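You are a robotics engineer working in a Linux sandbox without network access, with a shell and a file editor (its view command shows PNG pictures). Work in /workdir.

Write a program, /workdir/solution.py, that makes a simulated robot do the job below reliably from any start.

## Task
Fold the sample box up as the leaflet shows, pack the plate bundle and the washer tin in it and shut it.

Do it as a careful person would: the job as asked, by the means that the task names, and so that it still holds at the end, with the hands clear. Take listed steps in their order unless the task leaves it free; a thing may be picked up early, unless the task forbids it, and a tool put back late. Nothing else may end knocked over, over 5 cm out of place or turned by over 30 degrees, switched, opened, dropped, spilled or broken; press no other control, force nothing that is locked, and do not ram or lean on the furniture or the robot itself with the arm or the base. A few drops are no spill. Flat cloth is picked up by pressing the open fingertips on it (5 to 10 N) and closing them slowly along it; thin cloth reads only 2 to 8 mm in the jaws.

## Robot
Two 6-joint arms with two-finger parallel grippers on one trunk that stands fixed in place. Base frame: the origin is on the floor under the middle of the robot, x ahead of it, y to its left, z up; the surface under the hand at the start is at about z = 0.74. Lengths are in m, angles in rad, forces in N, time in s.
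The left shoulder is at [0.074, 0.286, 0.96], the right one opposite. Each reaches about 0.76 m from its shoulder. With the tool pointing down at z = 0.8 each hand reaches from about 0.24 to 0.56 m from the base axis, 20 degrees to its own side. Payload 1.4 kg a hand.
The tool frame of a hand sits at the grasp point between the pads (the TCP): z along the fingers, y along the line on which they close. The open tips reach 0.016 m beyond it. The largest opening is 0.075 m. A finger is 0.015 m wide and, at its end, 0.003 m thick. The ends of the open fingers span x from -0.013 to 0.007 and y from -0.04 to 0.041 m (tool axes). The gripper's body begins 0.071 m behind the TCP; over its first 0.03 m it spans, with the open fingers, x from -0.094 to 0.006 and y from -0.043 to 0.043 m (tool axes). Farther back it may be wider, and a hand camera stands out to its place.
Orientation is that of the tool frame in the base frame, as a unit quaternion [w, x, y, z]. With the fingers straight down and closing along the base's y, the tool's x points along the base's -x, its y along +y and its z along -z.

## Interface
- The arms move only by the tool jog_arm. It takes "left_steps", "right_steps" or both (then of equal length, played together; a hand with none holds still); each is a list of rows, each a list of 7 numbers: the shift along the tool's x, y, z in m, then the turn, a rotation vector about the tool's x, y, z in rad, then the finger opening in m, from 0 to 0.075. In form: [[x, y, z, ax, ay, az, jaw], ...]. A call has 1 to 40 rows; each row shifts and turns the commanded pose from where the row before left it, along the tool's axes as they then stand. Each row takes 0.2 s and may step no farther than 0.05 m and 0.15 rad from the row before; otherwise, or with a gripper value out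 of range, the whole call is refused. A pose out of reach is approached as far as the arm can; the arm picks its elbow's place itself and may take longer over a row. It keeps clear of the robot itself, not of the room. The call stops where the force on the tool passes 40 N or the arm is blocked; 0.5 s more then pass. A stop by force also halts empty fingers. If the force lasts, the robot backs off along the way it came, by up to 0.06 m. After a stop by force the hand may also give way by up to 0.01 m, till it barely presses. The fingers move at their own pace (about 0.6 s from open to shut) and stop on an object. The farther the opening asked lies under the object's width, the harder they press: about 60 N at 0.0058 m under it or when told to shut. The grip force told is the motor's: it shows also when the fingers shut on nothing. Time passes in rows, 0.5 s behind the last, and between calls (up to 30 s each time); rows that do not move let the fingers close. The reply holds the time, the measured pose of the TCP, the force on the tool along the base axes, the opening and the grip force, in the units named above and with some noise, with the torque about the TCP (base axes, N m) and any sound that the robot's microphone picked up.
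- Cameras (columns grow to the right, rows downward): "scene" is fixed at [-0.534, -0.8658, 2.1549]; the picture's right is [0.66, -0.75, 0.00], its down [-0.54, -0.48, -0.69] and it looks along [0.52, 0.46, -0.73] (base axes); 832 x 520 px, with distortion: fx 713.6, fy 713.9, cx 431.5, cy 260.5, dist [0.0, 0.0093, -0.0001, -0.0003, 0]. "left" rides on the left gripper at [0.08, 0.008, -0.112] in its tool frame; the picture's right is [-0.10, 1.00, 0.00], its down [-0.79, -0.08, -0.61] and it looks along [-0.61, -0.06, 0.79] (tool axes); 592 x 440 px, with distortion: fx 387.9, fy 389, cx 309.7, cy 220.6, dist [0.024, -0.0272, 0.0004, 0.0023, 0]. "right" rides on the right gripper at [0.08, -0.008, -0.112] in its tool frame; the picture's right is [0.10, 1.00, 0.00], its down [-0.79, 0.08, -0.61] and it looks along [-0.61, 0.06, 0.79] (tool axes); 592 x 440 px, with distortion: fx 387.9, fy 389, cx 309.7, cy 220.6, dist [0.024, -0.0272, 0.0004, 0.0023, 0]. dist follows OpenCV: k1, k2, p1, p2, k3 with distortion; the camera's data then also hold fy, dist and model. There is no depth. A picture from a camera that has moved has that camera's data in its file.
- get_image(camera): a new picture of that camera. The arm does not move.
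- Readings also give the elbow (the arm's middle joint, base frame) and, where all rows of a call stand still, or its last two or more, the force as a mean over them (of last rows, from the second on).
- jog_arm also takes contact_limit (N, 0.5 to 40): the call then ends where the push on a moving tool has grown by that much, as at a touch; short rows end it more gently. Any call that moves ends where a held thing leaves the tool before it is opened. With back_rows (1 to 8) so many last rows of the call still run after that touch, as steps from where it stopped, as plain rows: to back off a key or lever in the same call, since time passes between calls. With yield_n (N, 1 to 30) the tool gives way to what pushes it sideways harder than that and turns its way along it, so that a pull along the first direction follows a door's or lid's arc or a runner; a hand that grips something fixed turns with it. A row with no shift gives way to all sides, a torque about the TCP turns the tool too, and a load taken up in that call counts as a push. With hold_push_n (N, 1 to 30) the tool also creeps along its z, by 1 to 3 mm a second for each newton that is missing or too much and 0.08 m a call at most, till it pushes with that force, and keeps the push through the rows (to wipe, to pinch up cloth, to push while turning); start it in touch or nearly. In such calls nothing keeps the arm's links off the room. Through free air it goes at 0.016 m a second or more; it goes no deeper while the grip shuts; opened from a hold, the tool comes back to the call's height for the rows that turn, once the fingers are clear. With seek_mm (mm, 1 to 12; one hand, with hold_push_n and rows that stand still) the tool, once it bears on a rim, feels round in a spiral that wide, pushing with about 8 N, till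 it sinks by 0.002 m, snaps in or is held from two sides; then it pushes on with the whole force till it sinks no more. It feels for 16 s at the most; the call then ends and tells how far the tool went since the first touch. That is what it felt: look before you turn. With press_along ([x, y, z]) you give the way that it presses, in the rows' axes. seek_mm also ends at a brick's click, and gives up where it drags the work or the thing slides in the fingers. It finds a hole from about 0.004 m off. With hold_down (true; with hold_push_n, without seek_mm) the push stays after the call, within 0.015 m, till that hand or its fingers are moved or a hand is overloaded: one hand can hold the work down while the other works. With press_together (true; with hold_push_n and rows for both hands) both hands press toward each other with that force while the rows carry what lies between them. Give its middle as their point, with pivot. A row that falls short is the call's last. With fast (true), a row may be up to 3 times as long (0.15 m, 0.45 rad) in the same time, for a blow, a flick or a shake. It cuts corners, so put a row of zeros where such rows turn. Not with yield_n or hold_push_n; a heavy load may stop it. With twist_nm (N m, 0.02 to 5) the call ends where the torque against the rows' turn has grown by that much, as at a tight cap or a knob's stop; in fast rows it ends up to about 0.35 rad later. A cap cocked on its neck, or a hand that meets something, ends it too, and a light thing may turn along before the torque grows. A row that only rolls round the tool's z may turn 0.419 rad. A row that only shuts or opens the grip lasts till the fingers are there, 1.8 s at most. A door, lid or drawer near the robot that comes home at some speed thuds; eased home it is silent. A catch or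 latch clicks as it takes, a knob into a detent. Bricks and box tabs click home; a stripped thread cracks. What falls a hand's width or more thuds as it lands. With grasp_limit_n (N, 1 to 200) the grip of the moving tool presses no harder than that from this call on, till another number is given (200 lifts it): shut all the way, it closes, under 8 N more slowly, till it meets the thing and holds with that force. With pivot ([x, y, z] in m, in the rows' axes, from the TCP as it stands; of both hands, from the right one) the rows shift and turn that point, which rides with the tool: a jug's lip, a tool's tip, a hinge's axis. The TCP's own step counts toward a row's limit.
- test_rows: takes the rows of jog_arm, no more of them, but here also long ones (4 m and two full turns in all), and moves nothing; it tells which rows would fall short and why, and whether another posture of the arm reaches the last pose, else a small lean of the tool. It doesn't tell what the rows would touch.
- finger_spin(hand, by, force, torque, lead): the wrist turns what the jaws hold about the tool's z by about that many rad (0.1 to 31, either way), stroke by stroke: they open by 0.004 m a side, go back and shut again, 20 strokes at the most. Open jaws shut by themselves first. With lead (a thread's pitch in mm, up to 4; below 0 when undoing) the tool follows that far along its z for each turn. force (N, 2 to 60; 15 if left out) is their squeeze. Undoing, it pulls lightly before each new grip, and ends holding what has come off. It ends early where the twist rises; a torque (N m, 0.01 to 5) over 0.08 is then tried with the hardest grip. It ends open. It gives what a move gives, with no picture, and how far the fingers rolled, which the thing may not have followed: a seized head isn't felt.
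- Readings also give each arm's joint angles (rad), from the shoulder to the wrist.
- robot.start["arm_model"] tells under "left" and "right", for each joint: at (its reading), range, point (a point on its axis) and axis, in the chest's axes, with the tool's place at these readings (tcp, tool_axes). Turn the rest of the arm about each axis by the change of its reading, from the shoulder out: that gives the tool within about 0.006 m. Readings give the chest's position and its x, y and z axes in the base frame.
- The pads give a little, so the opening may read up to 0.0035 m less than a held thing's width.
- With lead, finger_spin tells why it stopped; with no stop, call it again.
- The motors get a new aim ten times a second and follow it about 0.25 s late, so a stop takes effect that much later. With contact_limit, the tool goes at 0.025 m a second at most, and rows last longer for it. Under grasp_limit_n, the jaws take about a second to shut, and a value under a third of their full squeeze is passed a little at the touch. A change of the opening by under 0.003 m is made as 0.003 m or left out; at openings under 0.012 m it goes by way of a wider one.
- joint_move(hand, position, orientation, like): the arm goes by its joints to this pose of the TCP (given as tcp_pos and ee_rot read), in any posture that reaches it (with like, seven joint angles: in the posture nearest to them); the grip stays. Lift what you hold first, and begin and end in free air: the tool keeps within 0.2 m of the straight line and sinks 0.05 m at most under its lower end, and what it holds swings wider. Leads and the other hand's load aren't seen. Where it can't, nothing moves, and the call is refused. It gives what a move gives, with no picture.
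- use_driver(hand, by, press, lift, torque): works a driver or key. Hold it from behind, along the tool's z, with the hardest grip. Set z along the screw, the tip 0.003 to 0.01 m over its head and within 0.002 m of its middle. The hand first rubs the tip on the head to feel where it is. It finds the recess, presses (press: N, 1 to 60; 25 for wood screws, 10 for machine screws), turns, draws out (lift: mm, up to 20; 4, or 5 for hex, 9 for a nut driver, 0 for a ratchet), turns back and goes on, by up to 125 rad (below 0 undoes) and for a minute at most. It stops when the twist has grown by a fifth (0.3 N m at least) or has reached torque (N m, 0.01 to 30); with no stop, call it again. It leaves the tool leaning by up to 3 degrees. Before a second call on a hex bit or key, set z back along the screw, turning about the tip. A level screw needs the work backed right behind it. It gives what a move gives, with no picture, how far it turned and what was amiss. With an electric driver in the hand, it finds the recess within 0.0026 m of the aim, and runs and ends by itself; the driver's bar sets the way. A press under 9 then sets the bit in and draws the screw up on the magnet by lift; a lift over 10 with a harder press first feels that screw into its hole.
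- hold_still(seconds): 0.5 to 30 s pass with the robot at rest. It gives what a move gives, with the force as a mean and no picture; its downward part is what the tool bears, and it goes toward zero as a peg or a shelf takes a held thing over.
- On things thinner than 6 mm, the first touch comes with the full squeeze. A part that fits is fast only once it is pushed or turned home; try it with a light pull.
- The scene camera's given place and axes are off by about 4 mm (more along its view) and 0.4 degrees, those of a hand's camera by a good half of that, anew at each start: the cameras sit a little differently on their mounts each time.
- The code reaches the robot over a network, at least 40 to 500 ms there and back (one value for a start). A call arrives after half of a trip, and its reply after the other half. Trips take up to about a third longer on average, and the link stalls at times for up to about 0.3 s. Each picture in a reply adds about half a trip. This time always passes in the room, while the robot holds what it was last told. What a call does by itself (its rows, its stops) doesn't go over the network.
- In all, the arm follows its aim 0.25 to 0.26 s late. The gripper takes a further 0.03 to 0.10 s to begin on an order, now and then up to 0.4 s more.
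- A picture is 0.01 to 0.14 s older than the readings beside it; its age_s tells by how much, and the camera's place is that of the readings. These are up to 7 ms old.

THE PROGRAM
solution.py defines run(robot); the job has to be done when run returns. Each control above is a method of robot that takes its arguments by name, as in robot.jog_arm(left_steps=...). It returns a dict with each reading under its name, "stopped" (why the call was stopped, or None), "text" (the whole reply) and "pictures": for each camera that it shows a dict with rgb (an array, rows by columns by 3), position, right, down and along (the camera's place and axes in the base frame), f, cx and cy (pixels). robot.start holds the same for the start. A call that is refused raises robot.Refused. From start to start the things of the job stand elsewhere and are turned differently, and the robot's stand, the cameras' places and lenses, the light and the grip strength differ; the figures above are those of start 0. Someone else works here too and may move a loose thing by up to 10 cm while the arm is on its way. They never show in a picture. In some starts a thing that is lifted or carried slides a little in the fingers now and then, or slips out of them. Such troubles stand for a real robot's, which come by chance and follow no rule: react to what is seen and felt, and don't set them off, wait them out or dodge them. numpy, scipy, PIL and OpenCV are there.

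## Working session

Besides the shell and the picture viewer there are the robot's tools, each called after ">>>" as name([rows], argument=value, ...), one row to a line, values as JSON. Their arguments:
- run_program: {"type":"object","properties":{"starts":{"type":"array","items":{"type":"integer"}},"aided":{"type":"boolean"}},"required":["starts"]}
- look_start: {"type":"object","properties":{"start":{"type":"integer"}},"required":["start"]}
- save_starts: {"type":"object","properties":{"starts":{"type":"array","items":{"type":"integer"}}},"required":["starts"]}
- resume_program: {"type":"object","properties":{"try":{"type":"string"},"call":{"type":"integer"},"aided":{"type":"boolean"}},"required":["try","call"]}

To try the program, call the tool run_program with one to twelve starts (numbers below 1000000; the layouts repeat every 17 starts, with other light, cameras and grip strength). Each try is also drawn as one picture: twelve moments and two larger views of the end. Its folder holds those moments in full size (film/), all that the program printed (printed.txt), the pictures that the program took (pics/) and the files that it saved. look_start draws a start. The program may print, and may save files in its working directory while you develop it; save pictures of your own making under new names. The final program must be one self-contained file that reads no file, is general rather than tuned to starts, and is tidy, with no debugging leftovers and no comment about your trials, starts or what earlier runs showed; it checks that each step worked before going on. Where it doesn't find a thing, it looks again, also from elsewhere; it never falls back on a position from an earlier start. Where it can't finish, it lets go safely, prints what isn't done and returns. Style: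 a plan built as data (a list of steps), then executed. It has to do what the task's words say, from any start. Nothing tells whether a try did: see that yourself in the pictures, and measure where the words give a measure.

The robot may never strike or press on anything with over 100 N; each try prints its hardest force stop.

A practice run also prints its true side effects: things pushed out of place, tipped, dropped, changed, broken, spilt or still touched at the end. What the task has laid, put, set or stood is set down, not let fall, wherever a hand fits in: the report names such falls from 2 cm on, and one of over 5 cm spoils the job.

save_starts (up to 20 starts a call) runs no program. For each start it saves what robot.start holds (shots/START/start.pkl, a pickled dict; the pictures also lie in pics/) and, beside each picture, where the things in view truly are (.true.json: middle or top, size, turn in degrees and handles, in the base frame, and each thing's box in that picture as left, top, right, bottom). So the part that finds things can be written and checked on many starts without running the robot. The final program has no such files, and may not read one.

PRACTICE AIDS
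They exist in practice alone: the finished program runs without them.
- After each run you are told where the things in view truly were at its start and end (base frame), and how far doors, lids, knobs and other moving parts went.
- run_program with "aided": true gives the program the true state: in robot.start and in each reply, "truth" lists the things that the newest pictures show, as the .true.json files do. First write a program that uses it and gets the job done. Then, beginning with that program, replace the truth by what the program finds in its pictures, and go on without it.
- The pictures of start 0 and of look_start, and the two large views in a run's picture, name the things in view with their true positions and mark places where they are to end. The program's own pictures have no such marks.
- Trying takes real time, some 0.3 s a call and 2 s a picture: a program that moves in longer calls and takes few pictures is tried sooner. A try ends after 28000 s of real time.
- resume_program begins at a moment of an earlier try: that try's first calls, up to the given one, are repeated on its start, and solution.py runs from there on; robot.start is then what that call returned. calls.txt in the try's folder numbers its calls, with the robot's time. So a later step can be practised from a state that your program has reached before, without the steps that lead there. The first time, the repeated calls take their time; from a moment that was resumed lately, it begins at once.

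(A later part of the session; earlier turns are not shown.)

```bash
cd /workdir; for s in 5 0; do echo "##### $s"; sed -n '/crack the far side attempt 0/,$p' runs/070_start$s/log.txt | grep  '===\|!! #\|^      [a-z]\|: \| 55\.[0-9]\|-55\.[0-9]' | grep -v 'plan cost' | cut -c1-150 ; done
```

```text
##### 5
=== #78 153s crack the far side attempt 0
      fs 15(0!!)
=== #91 195s stand the far side up attempt 0
      #97 l aim [-55.1 -30.   32.6] miss [-0.5  1.3 -1.2] F [-4.6  0.9  7.2] w20.1
      fs 84(16!!)
=== #103 233s crack the near side attempt 0
      ns 12(15) nw 1(8!!) fs 84(84)
=== #116 279s stand the near side up attempt 0
      #122 l aim [ 55.1 -30.   31.7] miss [-2.3  1.  -3. ] F [ 2.3  2.7 14.3] w20.7
      ns 87(87) nw 3(8) nfe 1(-14!!) nbe 1(-14!!) fs 84(84)
=== #128 315s turn the far back ear in attempt 0
      ns 87(87) nw 4(8) nfe 1(-14!!) nbe 1(-13!!) fs 80(84) fbe 89(-1!!)
=== #139 344s turn the near back ear in attempt 0
      lid -2(0) ns 90(74!!) nw 3(8) nfe 141(-14!!) nbe 90(88) fs 80(78) fbe 90(86)
=== #150 375s turn the far front ear in attempt 0
      bw 2(-0) lid -3(0) ns 90(74!!) nw 4(8) nfe 141(-13!!) nbe 90(88) fs 77(78) ffe 84(85) fbe 90(86)
=== #161 404s crack the front wall attempt 0
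      fw 3(-0) wt 1(6) lid -3(0) ns 89(88) nw 3(8) nfe 141(-14!!) nbe 90(85) fs 75(75) ffe 83(84) fbe 90(86)
=== #172 441s crack the front wall attempt 1
      fw 4(0) wt 1(8!!) ns 89(88) nw 3(8) nfe 141(-14!!) nbe 90(85) fs 75(75) ffe 82(84) fbe 89(86)
=== #183 478s crack the front wall attempt 2
      fw 4(0) wt 1(8!!) flap -2(-0) ns 87(88) nw 3(8) nfe 147(-14!!) nbe 89(85) fs 75(75) ffe 83(84) fbe 89(85)
=== #194 518s roll the front wall over attempt 0
roll the front wall over: the inner wall did not go in
      fw 42(45) wt 84(53!!) iw 84(10!!) flap -3(-0) ns 90(83!!) nw 5(8) nfe 90(-25!!) nbe 89(85) fs 85(75!!) ffe 86(85) fbe 89(85)
=== #213 567s roll the front wall over attempt 1
roll the front wall over: the box is not where it was
      fw 42(45) wt 84(53!!) iw 84(10!!) flap -3(-0) ns 90(83!!) nw 5(8) nfe 144(-25!!) nbe 89(85) fs 84(84) ffe 85(85) fbe 88(85)
=== #220 577s roll the front wall over attempt 2
roll the front wall over: the inner wall did not go in
      fw 27(29) wt 60(53!!) iw 60(10!!) flap -3(-0) ns 90(87) nw 6(8) nfe 90(-25!!) nbe 89(85) fs 84(84) ffe 90(85) fbe 87(85)
=== #239 620s roll the front wall over attempt 2
roll the front wall over: the hands find no room for it
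      fw 27(29) wt 60(53!!) iw 60(10!!) flap -3(-0) ns 90(87) nw 6(8) nfe 90(-25!!) nbe 89(85) fs 84(84) ffe 90(85) fbe 87(85)
=== #244 626s roll the front wall over attempt 2
roll the front wall over: the hands find no room for it
      fw 28(29) wt 60(53!!) iw 60(10!!) flap -3(-0) ns 88(87) nw 7(8) nfe 90(-25!!) nbe 89(85) fs 84(84) ffe 90(85) fbe 86(85)
##### 0
=== #36 62s crack the far side attempt 0
      fs 15(0!!)
=== #48 100s stand the far side up attempt 0
      #54 l aim [-55.1 -30.   33.2] miss [-1.4  0.  -1.6] F [-3.5  1.3  8.5] w20.4
      fs 85(84)
=== #60 137s crack the near side attempt 0
      ns 14(15) nw -1(8!!) fs 85(84)
=== #72 178s stand the near side up attempt 0
      #78 l aim [ 55.1 -30.   32.2] miss [-5.7  1.3 -2. ] F [ 4.6  3.  12.9] w20.4
      ns 81(89!!) nw 1(8!!) nfe 1(-22!!) nbe 0(-22!!) fs 84(84)
=== #84 215s turn the far back ear in attempt 0
      lid -2(0) ns 81(89!!) nw 2(8!!) nfe 1(-22!!) nbe 0(-22!!) fs 80(78) fbe 45(-1!!)
=== #95 244s turn the far back ear in attempt 1
      lid -3(0) ns 81(89!!) nw 3(8) nfe 1(-22!!) nbe 0(-22!!) fs 77(78) fbe 93(84!!)
=== #106 271s turn the near back ear in attempt 0
turn the near back ear in: the box is not where it was
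      lid -3(0) ns 81(89!!) nw 4(8) nfe 1(-22!!) nbe 0(-22!!) fs 76(76) fbe 93(88)
=== #116 291s turn the near back ear in attempt 1
      bw 2(0) lid -3(0) ns 81(77) nw 4(8) nfe 1(-22!!) nbe 84(90) fs 76(76) fbe 93(88)
=== #127 320s turn the far front ear in attempt 0
      bw 2(0) lid -3(0) ns 81(78) nw 4(8) nfe 1(-22!!) nbe 84(90) fs 76(76) ffe 84(86) fbe 92(88)
=== #138 348s turn the near front ear in attempt 0
  !! #143 stopped in row 8 (left hand): the force on the tool passed its limit at 47 N (the readings are from 
turn the near front ear in: an arm was stopped: stopped in row 8 (left hand): the force on the tool passed its limit at 47 N (the readings are from af
      bw 2(0) lid -3(-0) ns 78(79) nw 4(8) nfe 0(-23!!) nbe 92(90) fs 76(76) ffe 84(85) fbe 92(88)
=== #155 380s turn the near front ear in attempt 1
  !! #160 stopped in row 8 (left hand): the force on the tool passed its limit at 43 N (the readings are from 
turn the near front ear in: an arm was stopped: stopped in row 8 (left hand): the force on the tool passed its limit at 43 N (the readings are from af
      bw 2(0) lid -3(-0) ns 80(79) nw 3(8) nfe 12(-23!!) nbe 91(90) fs 76(76) ffe 84(85) fbe 92(88)
=== #172 410s turn the near front ear in attempt 2
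      bw 2(0) lid -3(-0) ns 80(75) nw 4(8) nfe 0(-24!!) nbe 90(90) fs 76(76) ffe 84(85) fbe 92(88)
=== #183 438s turn the near front ear in attempt 2
  !! #188 stopped in row 9 (left hand): the force on the tool passed its limit at 44 N (the readings are from 
turn the near front ear in: an arm was stopped: stopped in row 9 (left hand): the force on the tool passed its limit at 44 N (the readings are from af
      bw 2(0) lid -3(-0) ns 78(80) nw 3(8) nfe 15(-23!!) nbe 90(90) fs 76(76) ffe 84(85) fbe 92(88)
=== #200 468s turn the near front ear in attempt 2
      bw 2(0) lid -3(-0) ns 78(77) nw 3(8) nfe 18(-24!!) nbe 90(90) fs 76(76) ffe 84(85) fbe 92(88)
```

```bash
cd /workdir; cat src/05_sight.py
```

```text
# ---------------------------------------------------------------- pictures

def project(picture, P):
    """The pixels of points given in the camera's frame."""
    z = np.maximum(P[..., 2], 1e-3)
    x, y = np.clip(P[..., 0] / z, -1.3, 1.3), np.clip(P[..., 1] / z, -1.3, 1.3)
    k1, k2, p1, p2, k3 = picture.get('dist', np.zeros(5))
    r = x * x + y * y
    g = 1 + r * (k1 + r * (k2 + r * k3))
    return np.stack([picture['f'] * (x * g + 2 * p1 * x * y + p2 * (r + 2 * x * x)) + picture['cx'],
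                     picture.get('fy', picture['f']) * (y * g + p1 * (r + 2 * y * y) + 2 * p2 * x * y) + picture['cy']], -1)


def pick(image, pixels):
    """An image's values at the nearest pixels."""
    cells = (pixels + 0.5).astype(int)
    return image[np.clip(cells[..., 1], 0, image.shape[0] - 1), np.clip(cells[..., 0], 0, image.shape[1] - 1)]


def ramp(value, low, high):
    return np.clip((value - low) / (high - low), 0, 1)


def unhidden(picture, balls, lens, jaw):
    """The pixels that neither these balls (in the camera's frame) hide nor the gripper that carries the camera."""
    free = np.ones(picture['rgb'].shape[:2], np.uint8)
    balls = balls[np.abs(balls[:, :2]).max(1) < 1.3 * balls[:, 2] - 0.03]
    for ball, pixel in zip(balls, project(picture, balls[:, :3])):
        radius = picture['f'] * (ball[3] + 0.004) * np.linalg.norm(ball[:3]) / ball[2] ** 2
        cv2.circle(free, (int(pixel[0]), int(pixel[1])), int(radius), 0, -1)
    finger = np.vstack([grid([0.008, -0.01], [-0.001, 0.004], [0.017]), grid([0.008], [-0.001, 0.019], [-0.071]),
                        grid([-0.09], [-0.001, 0.017], [-0.062]), [0.008, 0.016, -0.045]]) + Y * jaw / 2
    for part in (finger, finger * [1, -1, 1], grid([0.008, -0.09], [-0.056, 0.056], [-0.069, -0.09])):
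        cv2.fillConvexPoly(free, cv2.convexHull(project(picture, apply(inv(lens), part)).astype(np.int32)), 0)
    free = cv2.erode(free, np.ones((13, 13), np.uint8))
    free[:3] = free[-3:] = free[:, :3] = free[:, -3:] = 0
    return free > 0


def white_of(picture):
    """The colour of the card, as that of a picture's bluest bright pixels."""
    rgb = cv2.blur(picture['rgb'], (5, 5)).reshape(-1, 3)
    return np.median(rgb[rgb.min(1) >= np.percentile(rgb.min(1), 97)], 0)


class Sight:
    """A hand's picture, with what its colours say: card (+1) or wood (-1), blue, red, and how card-like each pixel is."""

    def __init__(self, belief, hand, picture, white, jaw, other_arm):
        self.belief, self.hand, self.picture = belief, hand, picture
        self.q = ik(hand, camera_pose(picture) @ inv(belief.mount[hand]))[0]
        arms = np.vstack([other_arm, arm_balls(hand, self.q, jaw)[-len(FOREARM) - len(UPPER_ARM):]])
        self.free = unhidden(picture, placed(inv(self.camera()), arms), belief.lens(hand), jaw)
        rgb = cv2.GaussianBlur(picture['rgb'].astype(np.float32), (0, 0), 0.9)
        r, g, b = np.moveaxis(np.log((rgb + 10) / (white + 10)).astype(np.float32), -1, 0)
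        red, blue = ramp(r - g, 0.45, 0.7), ramp(b - r, 0.25, 0.5)
        wood = ramp(r - b, 0.3, 0.45) * (1 - red) * ramp(r, -1.2, -1.0)
        card = ramp(np.abs(r - b), 0.35, 0.2) * ramp(g, -1.15, -0.95)
        self.layers = {'plain': (card - wood) * self.free, 'red': red * self.free, 'blue': blue * self.free}
        self.likeness = 0.5 * g - np.abs(r - b)

    def camera(self):
        return self.belief.camera(self.hand, self.q)

    def view(self):
        return self.belief.view(self.hand, self.q)

    def pixels(self, points):
        return project(self.picture, apply(inv(self.camera()), points))

    def match(self, pattern, places):
        """How well a pattern [(layer, points, weight)] is seen at each of these places (x, y, yaw)."""
        views, scores = (inv(self.camera()) @ on_table(places)).astype(np.float32), np.zeros(len(places))
        for first in range(0, len(places), 2000):
            part = slice(first, first + 2000)
            for layer, points, weight in pattern:
                scores[part] += weight * pick(self.layers[layer], project(self.picture, apply(views[part], points))).sum(1)
        return scores


def best_place(sight, pattern, places):
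    scores = sight.match(pattern, places)
    return scores.max(), places[scores.argmax()]


def around(place, reach, step, turn, turn_step):
    shifts = np.arange(-reach, reach + step / 2, step)
    return place + grid(shifts, shifts, np.arange(-turn, turn + turn_step / 2, turn_step))


# ---------------------------------------------------------------- seeing the fingers

FINGER_END = np.array([0.0057, 0.0021, TIP])


def finger_end(picture, near):
    """The pixel at which a finger ends, close to this one; None against a dark or broken background."""
    u, v = np.round(near).astype(int) - [20, 22]
    patch = cv2.resize(picture['rgb'][v:v + 44, u:u + 40, 0].astype(np.float32), None, fx=4, fy=4, interpolation=cv2.INTER_CUBIC)
    dark, light = np.percentile(patch[-24:], 10), np.percentile(patch[:120], 35)
    count, labels, stats, _ = cv2.connectedComponentsWithStats((patch < (dark + light) / 2).astype(np.uint8))
    if light < dark + 45 or count < 2:
        return None
    blob = 1 + stats[1:, cv2.CC_STAT_AREA].argmax()
    top = stats[blob, cv2.CC_STAT_TOP]
    columns = np.nonzero(labels[top:top + 10] == blob)[1]
    if not 8 < top < 150 or not 12 < np.ptp(columns) < 48:
        return None
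    return (np.array([columns.mean(), top]) - 1.5) / 4 + [u, v]


def learn_finger_ends(belief, hand, picture, jaw):
    """Fixes the camera's mount by where it sees the open fingers."""
    for side in (1, -1):
        def predicted(x):
            return project(picture, apply(inv(belief.lens(hand, x)), (FINGER_END + Y * jaw / 2) * [1, side, 1]))
        near, J = slope(predicted, belief.x)
        found = finger_end(picture, near)
        if found is not None and (found - near) @ np.linalg.solve(J @ belief.P @ J.T + np.eye(2), found - near) < 20:
            belief.learn(lambda x: predicted(x) - found, np.eye(2))


# ---------------------------------------------------------------- seeing the box

Edges = namedtuple('Edges', 'pixels normals shown lone')
Fit = namedtuple('Fit', 'view creases information found shown')


def edge_points(view, shape):
    """The outline points on the faces that a camera sees, and the ways out and along there, in its frame."""
    poses = view[..., None, :, :] @ stacked_poses(shape)
    R, p = poses[..., :3, :3][..., EDGE_OWNER, :, :], poses[..., :3, 3][..., EDGE_OWNER, :]
    points, out, along = ((R @ v[..., None])[..., 0] for v in (EDGE, EDGE_OUT, np.cross(EDGE_OUT, Z)))
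    points, normal = points + p, R[..., 2]
    return points - CARD / 2 * normal * np.sign((normal * points).sum(-1, keepdims=True)), out, along, poses


def first_hits(poses, rays, skipped):
    """How deep each ray first meets a panel other than the one with its number in skipped."""
    depth = np.full(rays.shape[:-1], np.inf)
    for number in range(len(PANELS)):
        T = inv(poses[..., number, :, :])
        ways, eye = rays @ np.swapaxes(T[..., :3, :3], -1, -2), T[..., None, :3, 3]
        t = (CARD / 2 - eye[..., 2]) / np.where(np.abs(ways[..., 2]) < 1e-9, 1e-9, ways[..., 2])
        hit = (panel_at(eye + t[..., None] * ways) == number) & (t > 0) & (skipped != number)
        depth = np.where(hit, np.minimum(depth, t), depth)
    return depth


def box_edges(sight, view, shape):
    """Where the outline points should show as a step from card to something else: to the brown cut face or,
    if lone, to what lies behind the box."""
    points, out, along, poses = edge_points(view, shape)
    pixels, f, depth = project(sight.picture, points), sight.picture['f'], np.maximum(points[..., 2], 1e-3)
    tangent = project(sight.picture, points + 0.001 * along) - pixels
    normals = unit(np.stack([tangent[..., 1], -tangent[..., 0]], -1))
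    opening = ((project(sight.picture, points + 0.001 * out) - pixels) * normals).sum(-1)
    normals *= np.sign(opening)[..., None]
    rays, aside = points / depth[..., None], np.concatenate([normals, 0 * depth[..., None]], -1) / f
    inner, outer = (first_hits(poses, rays + k * aside, EDGE_OWNER) for k in (-2, 3))
    brown = EDGE_CUT & (-(out * unit(points)).sum(-1) * CARD * f / depth > 1.5)
    clear = (depth > 0.04) & (np.abs(opening) > 0.25) & (np.minimum(inner, outer) > depth - 0.002)
    return Edges(pixels, normals, clear & (brown | np.isinf(outer)) & pick(sight.free, pixels), clear & np.isinf(outer))


def steps_along(sight, edges, used, reach):
    """For the used edge points: how far out the strongest step away from card lies, and how strong it is."""
    s = np.arange(-reach - 1.5, reach + 1.51, 0.5)
    pixels = edges.pixels[used, None] + edges.normals[used, None] * s[:, None]
    profile, free = map_coordinates(sight.likeness, [pixels[..., 1], pixels[..., 0]], order=1, mode='nearest'), pick(sight.free, pixels)
    step, s = (profile[:, :-6] - profile[:, 6:]) * (free[:, :-6] & free[:, 6:]), s[3:-3]
    i, k = np.arange(len(step)), (step * (1 - 0.5 * np.abs(s) / reach)).argmax(1)
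    k = np.clip(k, 1, len(s) - 2)
    a, b, c = step[i, k - 1], step[i, k], step[i, k + 1]
    return s[k] + 0.25 * np.clip((a - c) / np.minimum(a - 2 * b + c, -1e-6), -4, 4), b


def sure_edges(unsure):
    return ~np.isin(EDGE_OWNER, [number for number, name in enumerate(PANELS) if name in unsure])


def box_pattern(sight, view, apart, unsure=()):
    """Points just inside and just outside the box's outline as a camera sees it, for Sight.match."""
    shape = sight.belief.shape
    lone = np.flatnonzero(box_edges(sight, view, shape).lone & sure_edges(unsure))[::3]
    points, out = (v[lone] for v in edge_points(view, shape)[:2])
    return [('plain', apply(inv(view), points + k * apart * out) * [sight.belief.sense, 1, 1], -k / max(len(lone), 1) / 2) for k in (-1, 1)]


def fit_box(sight, unsure=()):
    """Fits the camera's view of the box and the creases to the edges in a picture, leaving out the unsure panels."""
    belief = sight.belief
    view, creases, spread = sight.view(), np.radians(list(belief.shape.values())), belief.spread(sight.hand, sight.q)
    prior, change = np.linalg.inv(2 * spread), np.zeros(len(spread))
    doubt = np.sqrt(spread[0, 0] + spread[1, 1] + 0.04 * spread[5, 5])

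    def state(d):
        return view @ small(d[..., :6]), dict(zip(CREASES, np.degrees(creases + d[..., 6:]).T))

    if doubt > 0.008:
        places = around(belief.x[:3], min(2.5 * doubt, 0.06), 0.005, min(2.5 * np.sqrt(spread[5, 5]), 0.2), 0.025)
        change[:6] = as_vector(inv(belief.box()) @ belief.box(best_place(sight, box_pattern(sight, view, 0.008, unsure), places)[1]))
    first = np.clip(2 * doubt * sight.picture['f'] / np.linalg.norm(view[:3, 3]), 8, 16)
    for reach in (first, first, 6, 5, 3, 3):
        edges = box_edges(sight, *state(change))
        shown = edges.shown & sure_edges(unsure)
        misses, strength = steps_along(sight, edges, shown, reach)
        used, misses = np.flatnonzero(shown)[strength > 0.12], misses[strength > 0.12]
        if len(used) < 12:
            return None
        J = slope(lambda d: (project(sight.picture, edge_points(*state(d))[0][:, used]) * edges.normals[used]).sum(-1), change)[1]
        d = np.zeros(len(change))
        for scale in (reach, reach / 2, reach / 3, max(reach / 5, 1.0)):
            weights = np.where(EDGE_CUT[used], 1, 0.3) / (1 + ((misses - J @ d) / scale) ** 2) ** 2 / max(1, reach / 4) ** 2 / 2
            information = J.T @ (weights[:, None] * J)
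            d = np.linalg.solve(information + prior, J.T @ (weights * misses) - prior @ change)
        change += d
    found = np.zeros(len(EDGE), bool)
    found[used] = np.abs(misses - J @ d) < 2
    return Fit(state(change)[0], creases + change[6:], information, found, shown)


def shape_scores(sight, view, shapes):
    """How well the edges of each of many shapes {crease: array} are seen."""
    edges = box_edges(sight, view, shapes)
    profile = np.stack([pick(sight.likeness, edges.pixels + s * edges.normals) for s in np.arange(-4.5, 4.6, 1.5)])
    return ((ramp((profile[:-2] - profile[2:]).max(0), 0.08, 0.25) - 0.55) * edges.shown).sum(-1)


def likeliest_shape(views, choices):
    """Of the choices {crease: array} for some creases, the one that the pictures {sight: view} bear out best."""
    shape, count = next(iter(views)).belief.shape, len(next(iter(choices.values())))
    scores = np.concatenate([sum(shape_scores(sight, view, {**shape, **{name: a[first:first + 40] for name, a in choices.items()}})
                                 for sight, view in views.items()) for first in range(0, count, 40)])
    scores -= sum(np.minimum(np.abs(a - shape[name]) / 30, 1) for name, a in choices.items())
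    return {name: a[scores.argmax()] for name, a in choices.items()}


# ---------------------------------------------------------------- seeing the things to pack

Item = namedtuple('Item', 'across length weight turns pattern berth')


def ring(radius, z):
    turns = np.linspace(0, 2 * np.pi, 20, endpoint=False)
    return np.c_[radius * np.cos(turns), radius * np.sin(turns), np.full(20, z)]


def plate_pattern():
    band, body = grid([-0.003, 0.003], np.linspace(-0.021, 0.021, 5), [0.014]), grid([-0.037, -0.011, 0.011, 0.037], [-0.021, 0, 0.021], [0.012])
    beside = np.vstack([grid([-0.033, -0.015, 0.015, 0.033], [-0.029, 0.029], [0.009]), grid([-0.046, 0.046], [-0.016, 0.016], [0.009])])
    return [('blue', band, 0.6 / len(band)), ('plain', body, 0.25 / len(body)), ('blue', body, -0.6 / len(body)), ('plain', beside, -0.15 / len(beside))]


ITEMS = {'plate bundle': Item(0.047, 0.08, 3.8, np.arange(0, np.pi, 0.26), plate_pattern(), (0.031, 0.005, np.pi / 2)),
         'washer tin': Item(0.054, 0.054, 1.0, [0.0], [('red', ring(0.024, 0.014), 0.05), ('red', ring(0.032, 0.014), -0.05)], (-0.034, 0.005, 0))}


def spot_item(name, sights, near=None):
    """Where one of these pictures shows an item, anywhere or near a place; None if none does."""
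    item, best = ITEMS[name], (0.55, None)
    xs, ys = (np.arange(0.12, 0.8, 0.006), np.arange(-0.65, 0.65, 0.006)) if near is None else near[:2, None] + np.arange(-0.13, 0.13, 0.004)
    for sight in sights:
        layer, middles = item.pattern[0][0], grid(xs, ys)
        seeds = cv2.dilate(sight.layers[layer], np.ones((5, 5)))
        points = np.c_[middles, np.full(len(middles), TABLE + 0.014)] + item.pattern[0][1][2] * [1, 1, 0]
        middles = middles[pick(seeds, sight.pixels(points)) > 0.5]
        if len(middles):
            places = np.vstack([np.c_[middles, np.full(len(middles), turn)] for turn in item.turns])
            places = around(best_place(sight, item.pattern, places)[1], 0.008, 0.001, 0.2 * (len(item.turns) > 1), 0.025)
            scores = sight.match(item.pattern, places)
            if scores.max() > best[0]:
                best = scores.max(), places[scores > scores.max() - 0.02].mean(0)
    return best[1]
```

```bash
cd /workdir; sed -n '111,128p' dev/fold.py; sed -n '67,95p' dev/ops.py; cat src/04_belief.py
```

```text
def front_shape(a):
    bend = max(a - 90, 0) / 2
    return {'front wall': a - 2 * bend, 'wall top': bend, 'inner wall': bend}

FRONT = ('inner wall', 'wall top', 'front wall', 'left front ear', 'right front ear')

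def front_stroke(pl, way):
    name = 'inner wall'; out = PANELS[name].out; shape = front_shape; along = -0.042 * way
    keys = sweep_keys(pl, name, along, shape, [10, 22, 35, 50, 65, 80, 90], 0.117, 0.45, ([25, 80], [0, 0.055]), -1)
    def roll(a, F, jaw=None):
        p = on_panel(pl, name, along, 0.037, -0.0015, shape(a)); p[2] = max(p[2], 0.03)
        return Key(p, jaw or p[1] + 0.088, np.array(F, float), -out, NONE, shape(a), 0.007)
    keys += [roll(120, (0, 3, -1.7), 0.055), roll(140, (0, 2.4, -3), 0.055), roll(160, (0, 1.5, -4.2), 0.055), roll(180, (0, 0, -5.5), 0.055)]
    keys += [roll(200, (0, -1, -5.5)), roll(220, (0, -1, -4)), roll(240, (0, -1, -2)), roll(255, (0, 0, 0))]
    found, costs = stances(out, (-0.42, 0.42), (-0.08, 0, 0.08))
    used = (found[:, 2, 0] > 0) & (found[:, 0, 0] * way > 0)
    return Stroke(keys, found[used], costs[used], FRONT)

def unpinch(rig, o):
    a = rig.aim[o]._replace(force=NONE); rig.move({o: [a]}); rig.grip(o, 0.04); a = a._replace(jaw=0.04); rig.move({o: [a._replace(pose=up(a.pose, 0.065))]})

def roll_front(pl, h='left'):
    rig = pl.rig; print('--- roll')
    h, o, st, A, H = pair(pl, [(h, front_stroke(pl, way), upright_stroke(pl, 'left side', 0.045, 10)) for way in (1, -1)]); take_places(pl, h, o, A, H)
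    A = touch_down(rig, h, A[1:4], A); rig.move({h: A[4:11]}); pk(rig, h, 'up'); rig.move({h: A[11:14]}); pk(rig, h, 'over'); save(rig)
    unpinch(rig, o); sync(pl, (h,))
    side = upright_stroke(pl, 'right side', -0.045, 12); cost, R = pl.choose({o: side}); print('cost', cost); H = pl.aims(R[o], side.keys)
    pl.travel(o, H[0]); rig.move({o: H[1:]}); pk(rig, h, 'held'); save(rig)
    for a in A[14:]: rig.move({h: [a]}); pk(rig, h, '')
    save(rig); rig.grip(h, 0.0, 8, grasp_limit_n=12); pk(rig, h, 'light')
    a = A[-1]; T = pose(p=rig.tips(h) - apply(a.pose, END)) @ a.pose; T = up(T, TABLE + 0.058 - apply(T, HEEL)[2])
    for F in (3, 10, 17, 24): rig.move({h: [Aim(T, 0.0, -F * Z, HEEL, 0.005)]}); pk(rig, h, 'press')
    save(rig); rig.move({h: [Aim(T, 0.0, NONE, HEEL)]}); rig.grip(h, 0.03, 5); pk(rig, h, 'open'); save(rig)
def nudge(pl, h, name, along):
    rig = pl.rig; st = upright_stroke(pl, name, along, 0); cost, R = pl.choose({h: st}); A = pl.aims(R[h], st.keys); print('nudge cost %.2f' % cost)
    pl.travel(h, A[0]); rig.move({h: A[1:]}); where(rig, h); peek(rig, h); rig.move({h: [A[2], A[1], A[0]]}); sync(pl, (h, 'scene'))

def pk(rig, h, label):
    t = things(rig.robot.get_image(camera=h)); B = inv(rig.belief.box()); a = rig.aim[h]
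    print('#%d' % rig.robot.n, label, apply(B, rig.tips(h, a.at)) * 1000, 'F', B[:3, :3] @ rig.reading[h + '_contact_force'], 'w%.0f' % (1000 * rig.reading[h + '_grip_width']), [t.get(tname(n), {}).get('now') for n in WATCH], 'grip %.0f' % rig.reading[h + '_finger_force'])
WATCH = ['front wall', 'wall top', 'inner wall', 'left side', 'right side']
def pq(rig, h, label=''):
    B = inv(rig.belief.box()); t = things(rig.robot.get_image(camera='scene')); t.update(things(rig.robot.get_image(camera=h)))
    print('#%d' % rig.robot.n, label, apply(B, rig.tips(h)) * 1000, 'miss', B[:3, :3] @ rig.miss(h) * 1000, 'F', B[:3, :3] @ rig.reading[h + '_contact_force'], [t.get(tname(n), {}).get('now') for n in WATCH], t.get('sample box', {}).get('tilt'))


# ---------------------------------------------------------------- what is known about the arms, the cameras and the box

def read_pose(reading, hand):
    w, x, y, z = reading[hand + '_ee_rot']
    return pose(Rotation.from_quat([x, y, z, w]).as_matrix(), reading[hand + '_tcp_pos'])


def camera_pose(picture):
    return pose(frame(picture['along'], np.asarray(picture['right'])), picture['position'])


def slope(function, x):
    values = function(np.vstack([x, x + 1e-6 * np.eye(len(x))]))
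    return values[0], (values[1:] - values[0]).T / 1e-6


class Belief:
    """A Kalman filter over the box's place, each arm's errors (stand, joint zeros, flex under load, camera mount, and
    a rest that holds only near the last look) and the box's creases."""

    ARM = np.r_[[0.002] * 3, [0.005] * 3, [0.035] * 6, FLEX * [0, 1, 1, 0.4, 0.4, 0], [0.002] * 3, [0.004] * 3,
                [0.0011] * 3, [0.0035] * 3]
    AT = {'left': 3, 'right': 33, 'creases': 63}

    def __init__(self, start):
        self.x = np.zeros(63 + len(CREASES))
        self.P = np.diag(np.r_[0.1, 0.1, 0.3, self.ARM, self.ARM, [0.005] * len(CREASES)] ** 2)
        self.looked = {h: ik(h, read_pose(start, h))[0] for h in SIDE}
        self.mount = {h: inv(read_pose(start, h)) @ camera_pose(start['pictures'][h]) for h in SIDE}
        self.sense = 1.0

    @property
    def shape(self):
        return dict(zip(CREASES, np.degrees(self.x[self.AT['creases']:])))

    def box(self, x=None):
        """The box's pose; with the lid to the robot's left, its frame is a mirrored one."""
        return on_table((self.x if x is None else x)[..., :3]) * [self.sense, 1, 1, 1]

    def nearness(self, hand, q):
        return np.exp(-np.linalg.norm((q - self.looked[hand]) * [1, 1, 1, 0.7, 0.7, 0.3], axis=-1) / 0.8)

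    def tool(self, hand, q, x=None):
        """Where the tool truly is when the joints read q."""
        p = (self.x if x is None else x)[..., self.AT[hand]:]
        T = fk(hand, q + p[..., 6:12] - (FLEX + p[..., 12:18]) * weight_torques(chain(hand, q)))
        return twist(p[..., :6], shoulder(hand)) @ T @ small(p[..., 24:30] * self.nearness(hand, q)[..., None])

    def joints(self, hand, T):
        """The readings at which the tool truly has the pose T, and their margin to the limits."""
        aim = T
        for _ in range(3):
            q = ik(hand, aim)[0]
            aim = aim @ inv(self.tool(hand, q)) @ T
        return ik(hand, aim)

    def lens(self, hand, x=None):
        """A hand's camera in its tool's frame."""
        return self.mount[hand] @ small((self.x if x is None else x)[..., self.AT[hand] + 18:self.AT[hand] + 24])

    def camera(self, hand, q, x=None):
        return self.tool(hand, q, x) @ self.lens(hand, x)

    def view(self, hand, q, x=None):
        """The box's pose in a camera's frame."""
        return inv(self.camera(hand, q, x)) @ self.box(x)

    def move_on(self, hand, q):
        """Lets the local rest fade for a look from a new posture."""
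        k, near = slice(self.AT[hand] + 24, self.AT[hand] + 30), min(self.nearness(hand, q), 0.97)
        self.x[k] *= near
        self.P[k] *= near
        self.P[:, k] *= near
        self.P[k, k] += np.diag((1 - near ** 2) * self.ARM[24:] ** 2)
        self.looked[hand] = q

    def loosen(self, shift, turn, bend=0.0):
        """The box may have moved and its creases may have given."""
        self.P += np.diag(np.r_[shift, shift, turn, np.zeros(60), [bend] * len(CREASES)] ** 2)

    def reset(self, indices, values, spread):
        self.x[indices], self.P[indices], self.P[:, indices] = values, 0, 0
        self.P[indices, indices] = np.square(spread)

    def place(self, place, shift=0.015, turn=0.05):
        self.reset([0, 1, 2], place, [shift, shift, turn])

    def assume(self, shape, spread=0.07):
        self.reset([self.AT['creases'] + CREASES.index(name) for name in shape], np.radians(list(shape.values())), spread)

    def difference(self, hand, q, view, creases):
        """The function of the state that tells how far a camera's view and the creases are from these."""
        return lambda x: np.concatenate([as_vector(inv(view) @ self.view(hand, q, x)), x[..., self.AT['creases']:] - creases], -1)

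    def spread(self, hand, q):
        """The covariance of a camera's view of the box and of the creases."""
        J = slope(self.difference(hand, q, self.view(hand, q), 0.0), self.x)[1]
        return J @ self.P @ J.T

    def learn(self, function, information):
        """Takes in that function(state) is zero, with this inverse covariance."""
        x = self.x
        for _ in range(3):
            miss, J = slope(function, x)
            gain = self.P @ J.T @ information @ np.linalg.inv(np.eye(len(miss)) + J @ self.P @ J.T @ information)
            x = self.x - gain @ (miss + J @ (self.x - x))
        self.x, P = x, self.P - gain @ J @ self.P
        self.P = (P + P.T) / 2
```

```bash
cd /workdir; ls -t dev/*.py | head -40 | tr '\n' ' '; echo; grep -l "grasp_limit_n=50\|grasp_limit_n=N" dev/*.py; for f in $(grep -l "grasp_limit_n=50\|0.0775" dev/e*.py); do echo "## $f"; cat $f | cut -c1-260; done | head -90
```

```text
dev/full.py dev/scan.py dev/dry.py dev/why.py dev/o1.py dev/t1.py dev/wrap.py dev/rep.py dev/fake.py dev/e36.py dev/off.py dev/xp.py dev/e35.py dev/e34.py dev/e33.py dev/fold.py dev/ops.py dev/pack.py dev/plan.py dev/e32.py dev/e31.py dev/e30.py dev/kin.py dev/rig.py dev/e29.py dev/e28.py dev/e27.py dev/off2.py dev/card.py dev/off1.py dev/tips.py dev/flat.py dev/calib.py dev/body.py dev/blank.py dev/fitk.py dev/base.py dev/lg.py dev/ov.py dev/camlib.py 
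```

```bash
cd /workdir; grep -n "grasp_limit" dev/e*.py dev/xp.py | cut -c1-250; for f in e26 e27 e28 e29; do echo "## $f"; cut -c1-300 dev/$f.py; done
```

```text
dev/e32.py:16:    pl.travel(h, A[0]); rig.robot.hold_still(seconds=1); rig.move({h: A[1:]}); where(rig, h); w = rig.grip(h, 0.0, 8, grasp_limit_n=35); print('  width %.1f' % (w * 1000))
dev/e32.py:19:    pl.travel(h, P[0]); where(rig, h); rig.move({h: P[1:3]}); where(rig, h); rig.grip(h, P[3].jaw, 5); rig.move({h: P[4:]}, grasp_limit_n=200)
## e26
## e27
def run(robot):
    rig = restore(robot, '/workdir/runs/036_start11/state043.pkl'); pl = planner(rig, 0.66)
    fold_panel(pl, 'left', 'left side', -0.03, 142, [(0.01, 0.04, 0.003), (0.02, 0.06, 0.003)], probe=(2,)); save(rig)
    hoist(pl, 'right side', 'left side', (-0.03, 0, 0.03)); save(rig)
    assert min(pl.angles['left side'], pl.angles['right side']) > 5
    fold_panel(pl, 'left', 'right side', 0.03, 142, [(-0.01, 0.04, 0.003)], probe=(2,)); save(rig)
    assert min(pl.angles['left side'], pl.angles['right side']) > 60
    for n in ('left front ear', 'right front ear'): fold_ear(pl, 'left', n, (0, 0.11, 0.003), 'back wall'); save(rig)
    for n in ('left back ear', 'right back ear'): fold_ear(pl, 'right', n, (0, -0.11, 0.003), 'front wall'); save(rig)
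## e28
def roll_front(pl):
    rig = pl.rig; print('--- roll'); st = front_stroke(pl, 0.015)
    h, o, st, A, H = pair(pl, [('left', st, upright_stroke(pl, 'right side', -0.045))]); take_places(pl, h, o, A, H)
    A = touch_down(rig, h, A[1:4], A); i = 4
    for j in [7, 10] + list(range(12, len(A))):
        rig.move({h: A[i:j + 1]}); where(rig, h, '%.0f' % sum(st.keys[j].angles.values())); peek(rig, h); i = j + 1
        if j in (13, 16): save(rig)
    save(rig); last = A[-1]._replace(force=NONE)
    for w in (0.01, 0.007):
        rig.move({h: [last._replace(jaw=w)] * 3}); where(rig, h, 'grip %.0f' % rig.reading[h + '_finger_force']); peek(rig, h); print(rig.reading['text'][-150:] if 'lick' in rig.reading['text'] else '')
    rig.move({h: [last._replace(jaw=0.03)] * 3}); peek(rig, h)
def nudge(pl, h, name, along):
    rig = pl.rig; st = upright_stroke(pl, name, along, 0); cost, R = pl.choose({h: st}); A = pl.aims(R[h], st.keys); print('nudge cost %.2f' % cost)
    pl.travel(h, A[0]); rig.move({h: A[1:]}); where(rig, h); peek(rig, h); rig.move({h: [A[2], A[1], A[0]]}); sync(pl, (h, 'scene'))
def run(robot):
    rig = restore(robot, '/workdir/runs/040_start11/state152.pkl'); pl = planner(rig, 0.66)
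    pl.travel('right', PARK['right']); nudge(pl, 'left', 'left side', -0.03); save(rig)
    roll_front(pl)
## e29
def run(robot):
    rig = restore(robot, '/workdir/runs/036_start11/state043.pkl'); pl = planner(rig, 0.66)
    fold_panel(pl, 'left', 'left side', -0.03, 170, [(0.02, 0.06, 'base'), (0.02, 0.11, 'back wall')]); save(rig)
    hoist(pl, 'right side', [('left side', a, (b, 0.021)) for a, b in ((-0.03, -0.03), (-0.03, 0), (0.03, 0.03))]); save(rig)
    assert min(pl.angles['left side'], pl.angles['right side']) > 5
    fold_panel(pl, 'left', 'right side', 0.03, 170, [(-0.02, 0.06, 'base'), (0, 0.11, 'back wall')]); save(rig)
    assert min(pl.angles['left side'], pl.angles['right side']) > 60
    for n in ('left front ear', 'right front ear'): fold_ear(pl, 'left', n, (0, 0.11, 0.003), 'back wall'); save(rig)
    for n in ('left back ear', 'right back ear'): fold_ear(pl, 'right', n, (0, -0.11, 0.003), 'front wall'); save(rig)
    assert min(pl.angles[n] for n in CREASES if 'ear' in n) > 60; hoist(pl, 'front wall', [('right side', -0.045, (0, 0.032)), ('left side', 0.045, (0, 0.032))]); save(rig)
    assert pl.angles['front wall'] > 4
    pl.travel('right', PARK['right']); nudge(pl, 'left', 'left side', -0.03); save(rig)
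    roll_front(pl)cut: dev/e26.py: No such file or directory
```

```bash
cd /workdir; for f in e30 e31 e33 e34; do echo "## $f"; cut -c1-330 dev/$f.py | head -30; done; for r in 04[3-9] 05[0-2]; do for d in runs/${r}_*; do echo $d; done; done | tr '\n' ' '
```

```text
## e30
WATCH = ['right wing', 'lid', 'back wall']
def run(robot):
    rig = restore(robot, '/workdir/runs/057_start11/state273.pkl'); pl = planner(rig, 0.66); name = 'right wing'
    st = panel_stroke(pl, name, 0, 168, pl.angles[name])
    h, o, st, A, H = pair(pl, [('right', st, hold_stroke(np.array([-0.02, 0.17, CARD]), on='lid', angles={name: 168}))]); take_places(pl, h, o, A, H)
    A = touch_down(rig, h, A[1:4], A); pk(rig, h, 'down'); save(rig)
    for k, a in list(zip(st.keys, A))[4:12]:
        rig.move({h: [a]}); print(k.point * 1000, k.force, '%.0f' % k.angles[name], end=' '); pk(rig, h, '')
## e31
WATCH = ['back wall', 'lid', 'flap', 'left wing', 'right wing', 'left back ear', 'right back ear']
def pq(rig, h, label=''):
    B = inv(rig.belief.box()); t = things(rig.robot.get_image(camera='scene')); t.update(things(rig.robot.get_image(camera=h)))
    print('#%d' % rig.robot.n, label, apply(B, rig.tips(h)) * 1000, 'miss', B[:3, :3] @ rig.miss(h) * 1000, 'F', B[:3, :3] @ rig.reading[h + '_contact_force'], [t.get(tname(n), {}).get('now') for n in WATCH], t.get('sample box', {}).get('tilt'))
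def run(robot):
    rig = restore(robot, '/workdir/runs/060_start11/state292.pkl'); pl = planner(rig, 0.66)
    h, o, st, A, H = pair(pl, [('right', raise_stroke(pl, w), front_hold(pl, a)) for w in ('right wing',) for a in (-0.03, 0.03)]); take_places(pl, h, o, A, H)
    rig.move({h: A[1:9]}); pq(rig, h, 'up'); rig.robot.hold_still(seconds=2)
    rig.move({h: A[9:]}); sync(pl, (h, o, 'scene')); save(rig)
    st = shut_stroke(pl); cost, R = pl.choose({h: st}); A = pl.aims(R[h], st.keys); print('cost', cost)
    pl.travel(h, A[0]); rig.move({h: A[1:6]}); pq(rig, h); rig.move({h: A[6:9]}); pq(rig, h); rig.move({h: A[9:12]}); pq(rig, h); save(rig)
    unpinch(rig, o); pl.angles.update(st.keys[11].angles); pl.travel(o, PARK[o]); save(rig)
    for a in A[12:]: rig.move({h: [a]}); pq(rig, h)
    save(rig)
    for F in (5, 12, 20): rig.move({h: [A[-1]._replace(force=-F * Z)] * 2}); pq(rig, h, F)
    rig.move({h: [A[-1]._replace(force=NONE), A[-1]._replace(force=NONE, pose=up(A[-1].pose, 0.1))]}); pq(rig, h); rig.robot.hold_still(seconds=8); pq(rig, h); save(rig)
## e33

def run(robot):
    rig = restore(robot, '/workdir/runs/063_start11/state273.pkl'); pl = planner(rig, 0.66)
    hoist(pl, 'right wing', [('left side', 0.035, (b, 0.021)) for b in (0.02, -0.01)]); save(rig)
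    fold_panel(pl, 'right', 'right wing', 0, 168, [(-0.02, 0.17, 'lid')], 6, (1, 3)); save(rig)
    pl.travel('left', PARK['left'])
    pack(pl, 'plate bundle', (0.03, 0.015), X, 0.047); save(rig); pack(pl, 'washer tin', (-0.035, 0.015), Y, 0.054); sync(pl, ('right', 'scene')); save(rig)
    h, o, st, A, H = pair(pl, [('right', raise_stroke(pl, 'right wing'), front_hold(pl, a, 8, lid_shape(120))) for a in (-0.055, -0.03, 0.03, 0.055)]); take_places(pl, h, o, A, H)
    rig.move({h: A[1:9]}); rig.robot.hold_still(seconds=4)
    rig.move({h: A[9:]}); sync(pl, (h, o, 'scene')); save(rig)
## e34
def run(robot):
    rig = restore(robot, '/workdir/runs/064_start11/state338.pkl'); pl = planner(rig, 0.66); h, o = 'right', 'left'
    st = shut_stroke(pl, 122); cost, R = pl.choose({h: st}); A = pl.aims(R[h], st.keys); print('cost', cost)
    pl.travel(h, A[0]); rig.move({h: A[1:13]}); pq(rig, h); rig.robot.hold_still(seconds=6)
    rig.move({h: A[13:]}); sync(pl, (h, o, 'scene')); save(rig)
    prop = prop_stroke(pl); cost, R = pl.choose({h: prop}); P = pl.aims(R[h], prop.keys); print('prop', cost, R[h][:, 2])
    pl.travel(h, P[0]); rig.move({h: P[1:]}); pq(rig, h); sync(pl, (h, o, 'scene')); save(rig)
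    unpinch(rig, o); sync(pl, (o, 'scene')); st = tuck_stroke(pl); cost, R = pl.choose({o: st}); A = pl.aims(R[o], st.keys); print('tuck', cost, R[o][:, 2], R[o][:, 0])
    pl.travel(o, A[0]); save(rig)
    for a in A[1:]:
        level = a.force * [1, 1, 0]
        rig.move({o: [a], h: [P[-1]._replace(force=P[-1].force - level)]}); pq(rig, o)
    save(rig); rig.move({h: [P[-1]._replace(force=NONE), P[1]]}); pq(rig, o); rig.robot.hold_still(seconds=15); pq(rig, o); save(rig)
runs/043_start11 runs/044_start11 runs/045_start11 runs/046_start11 runs/047_start11 runs/048_start11 runs/049_start11 runs/050_start11 runs/051_start11 runs/052_start11 
```

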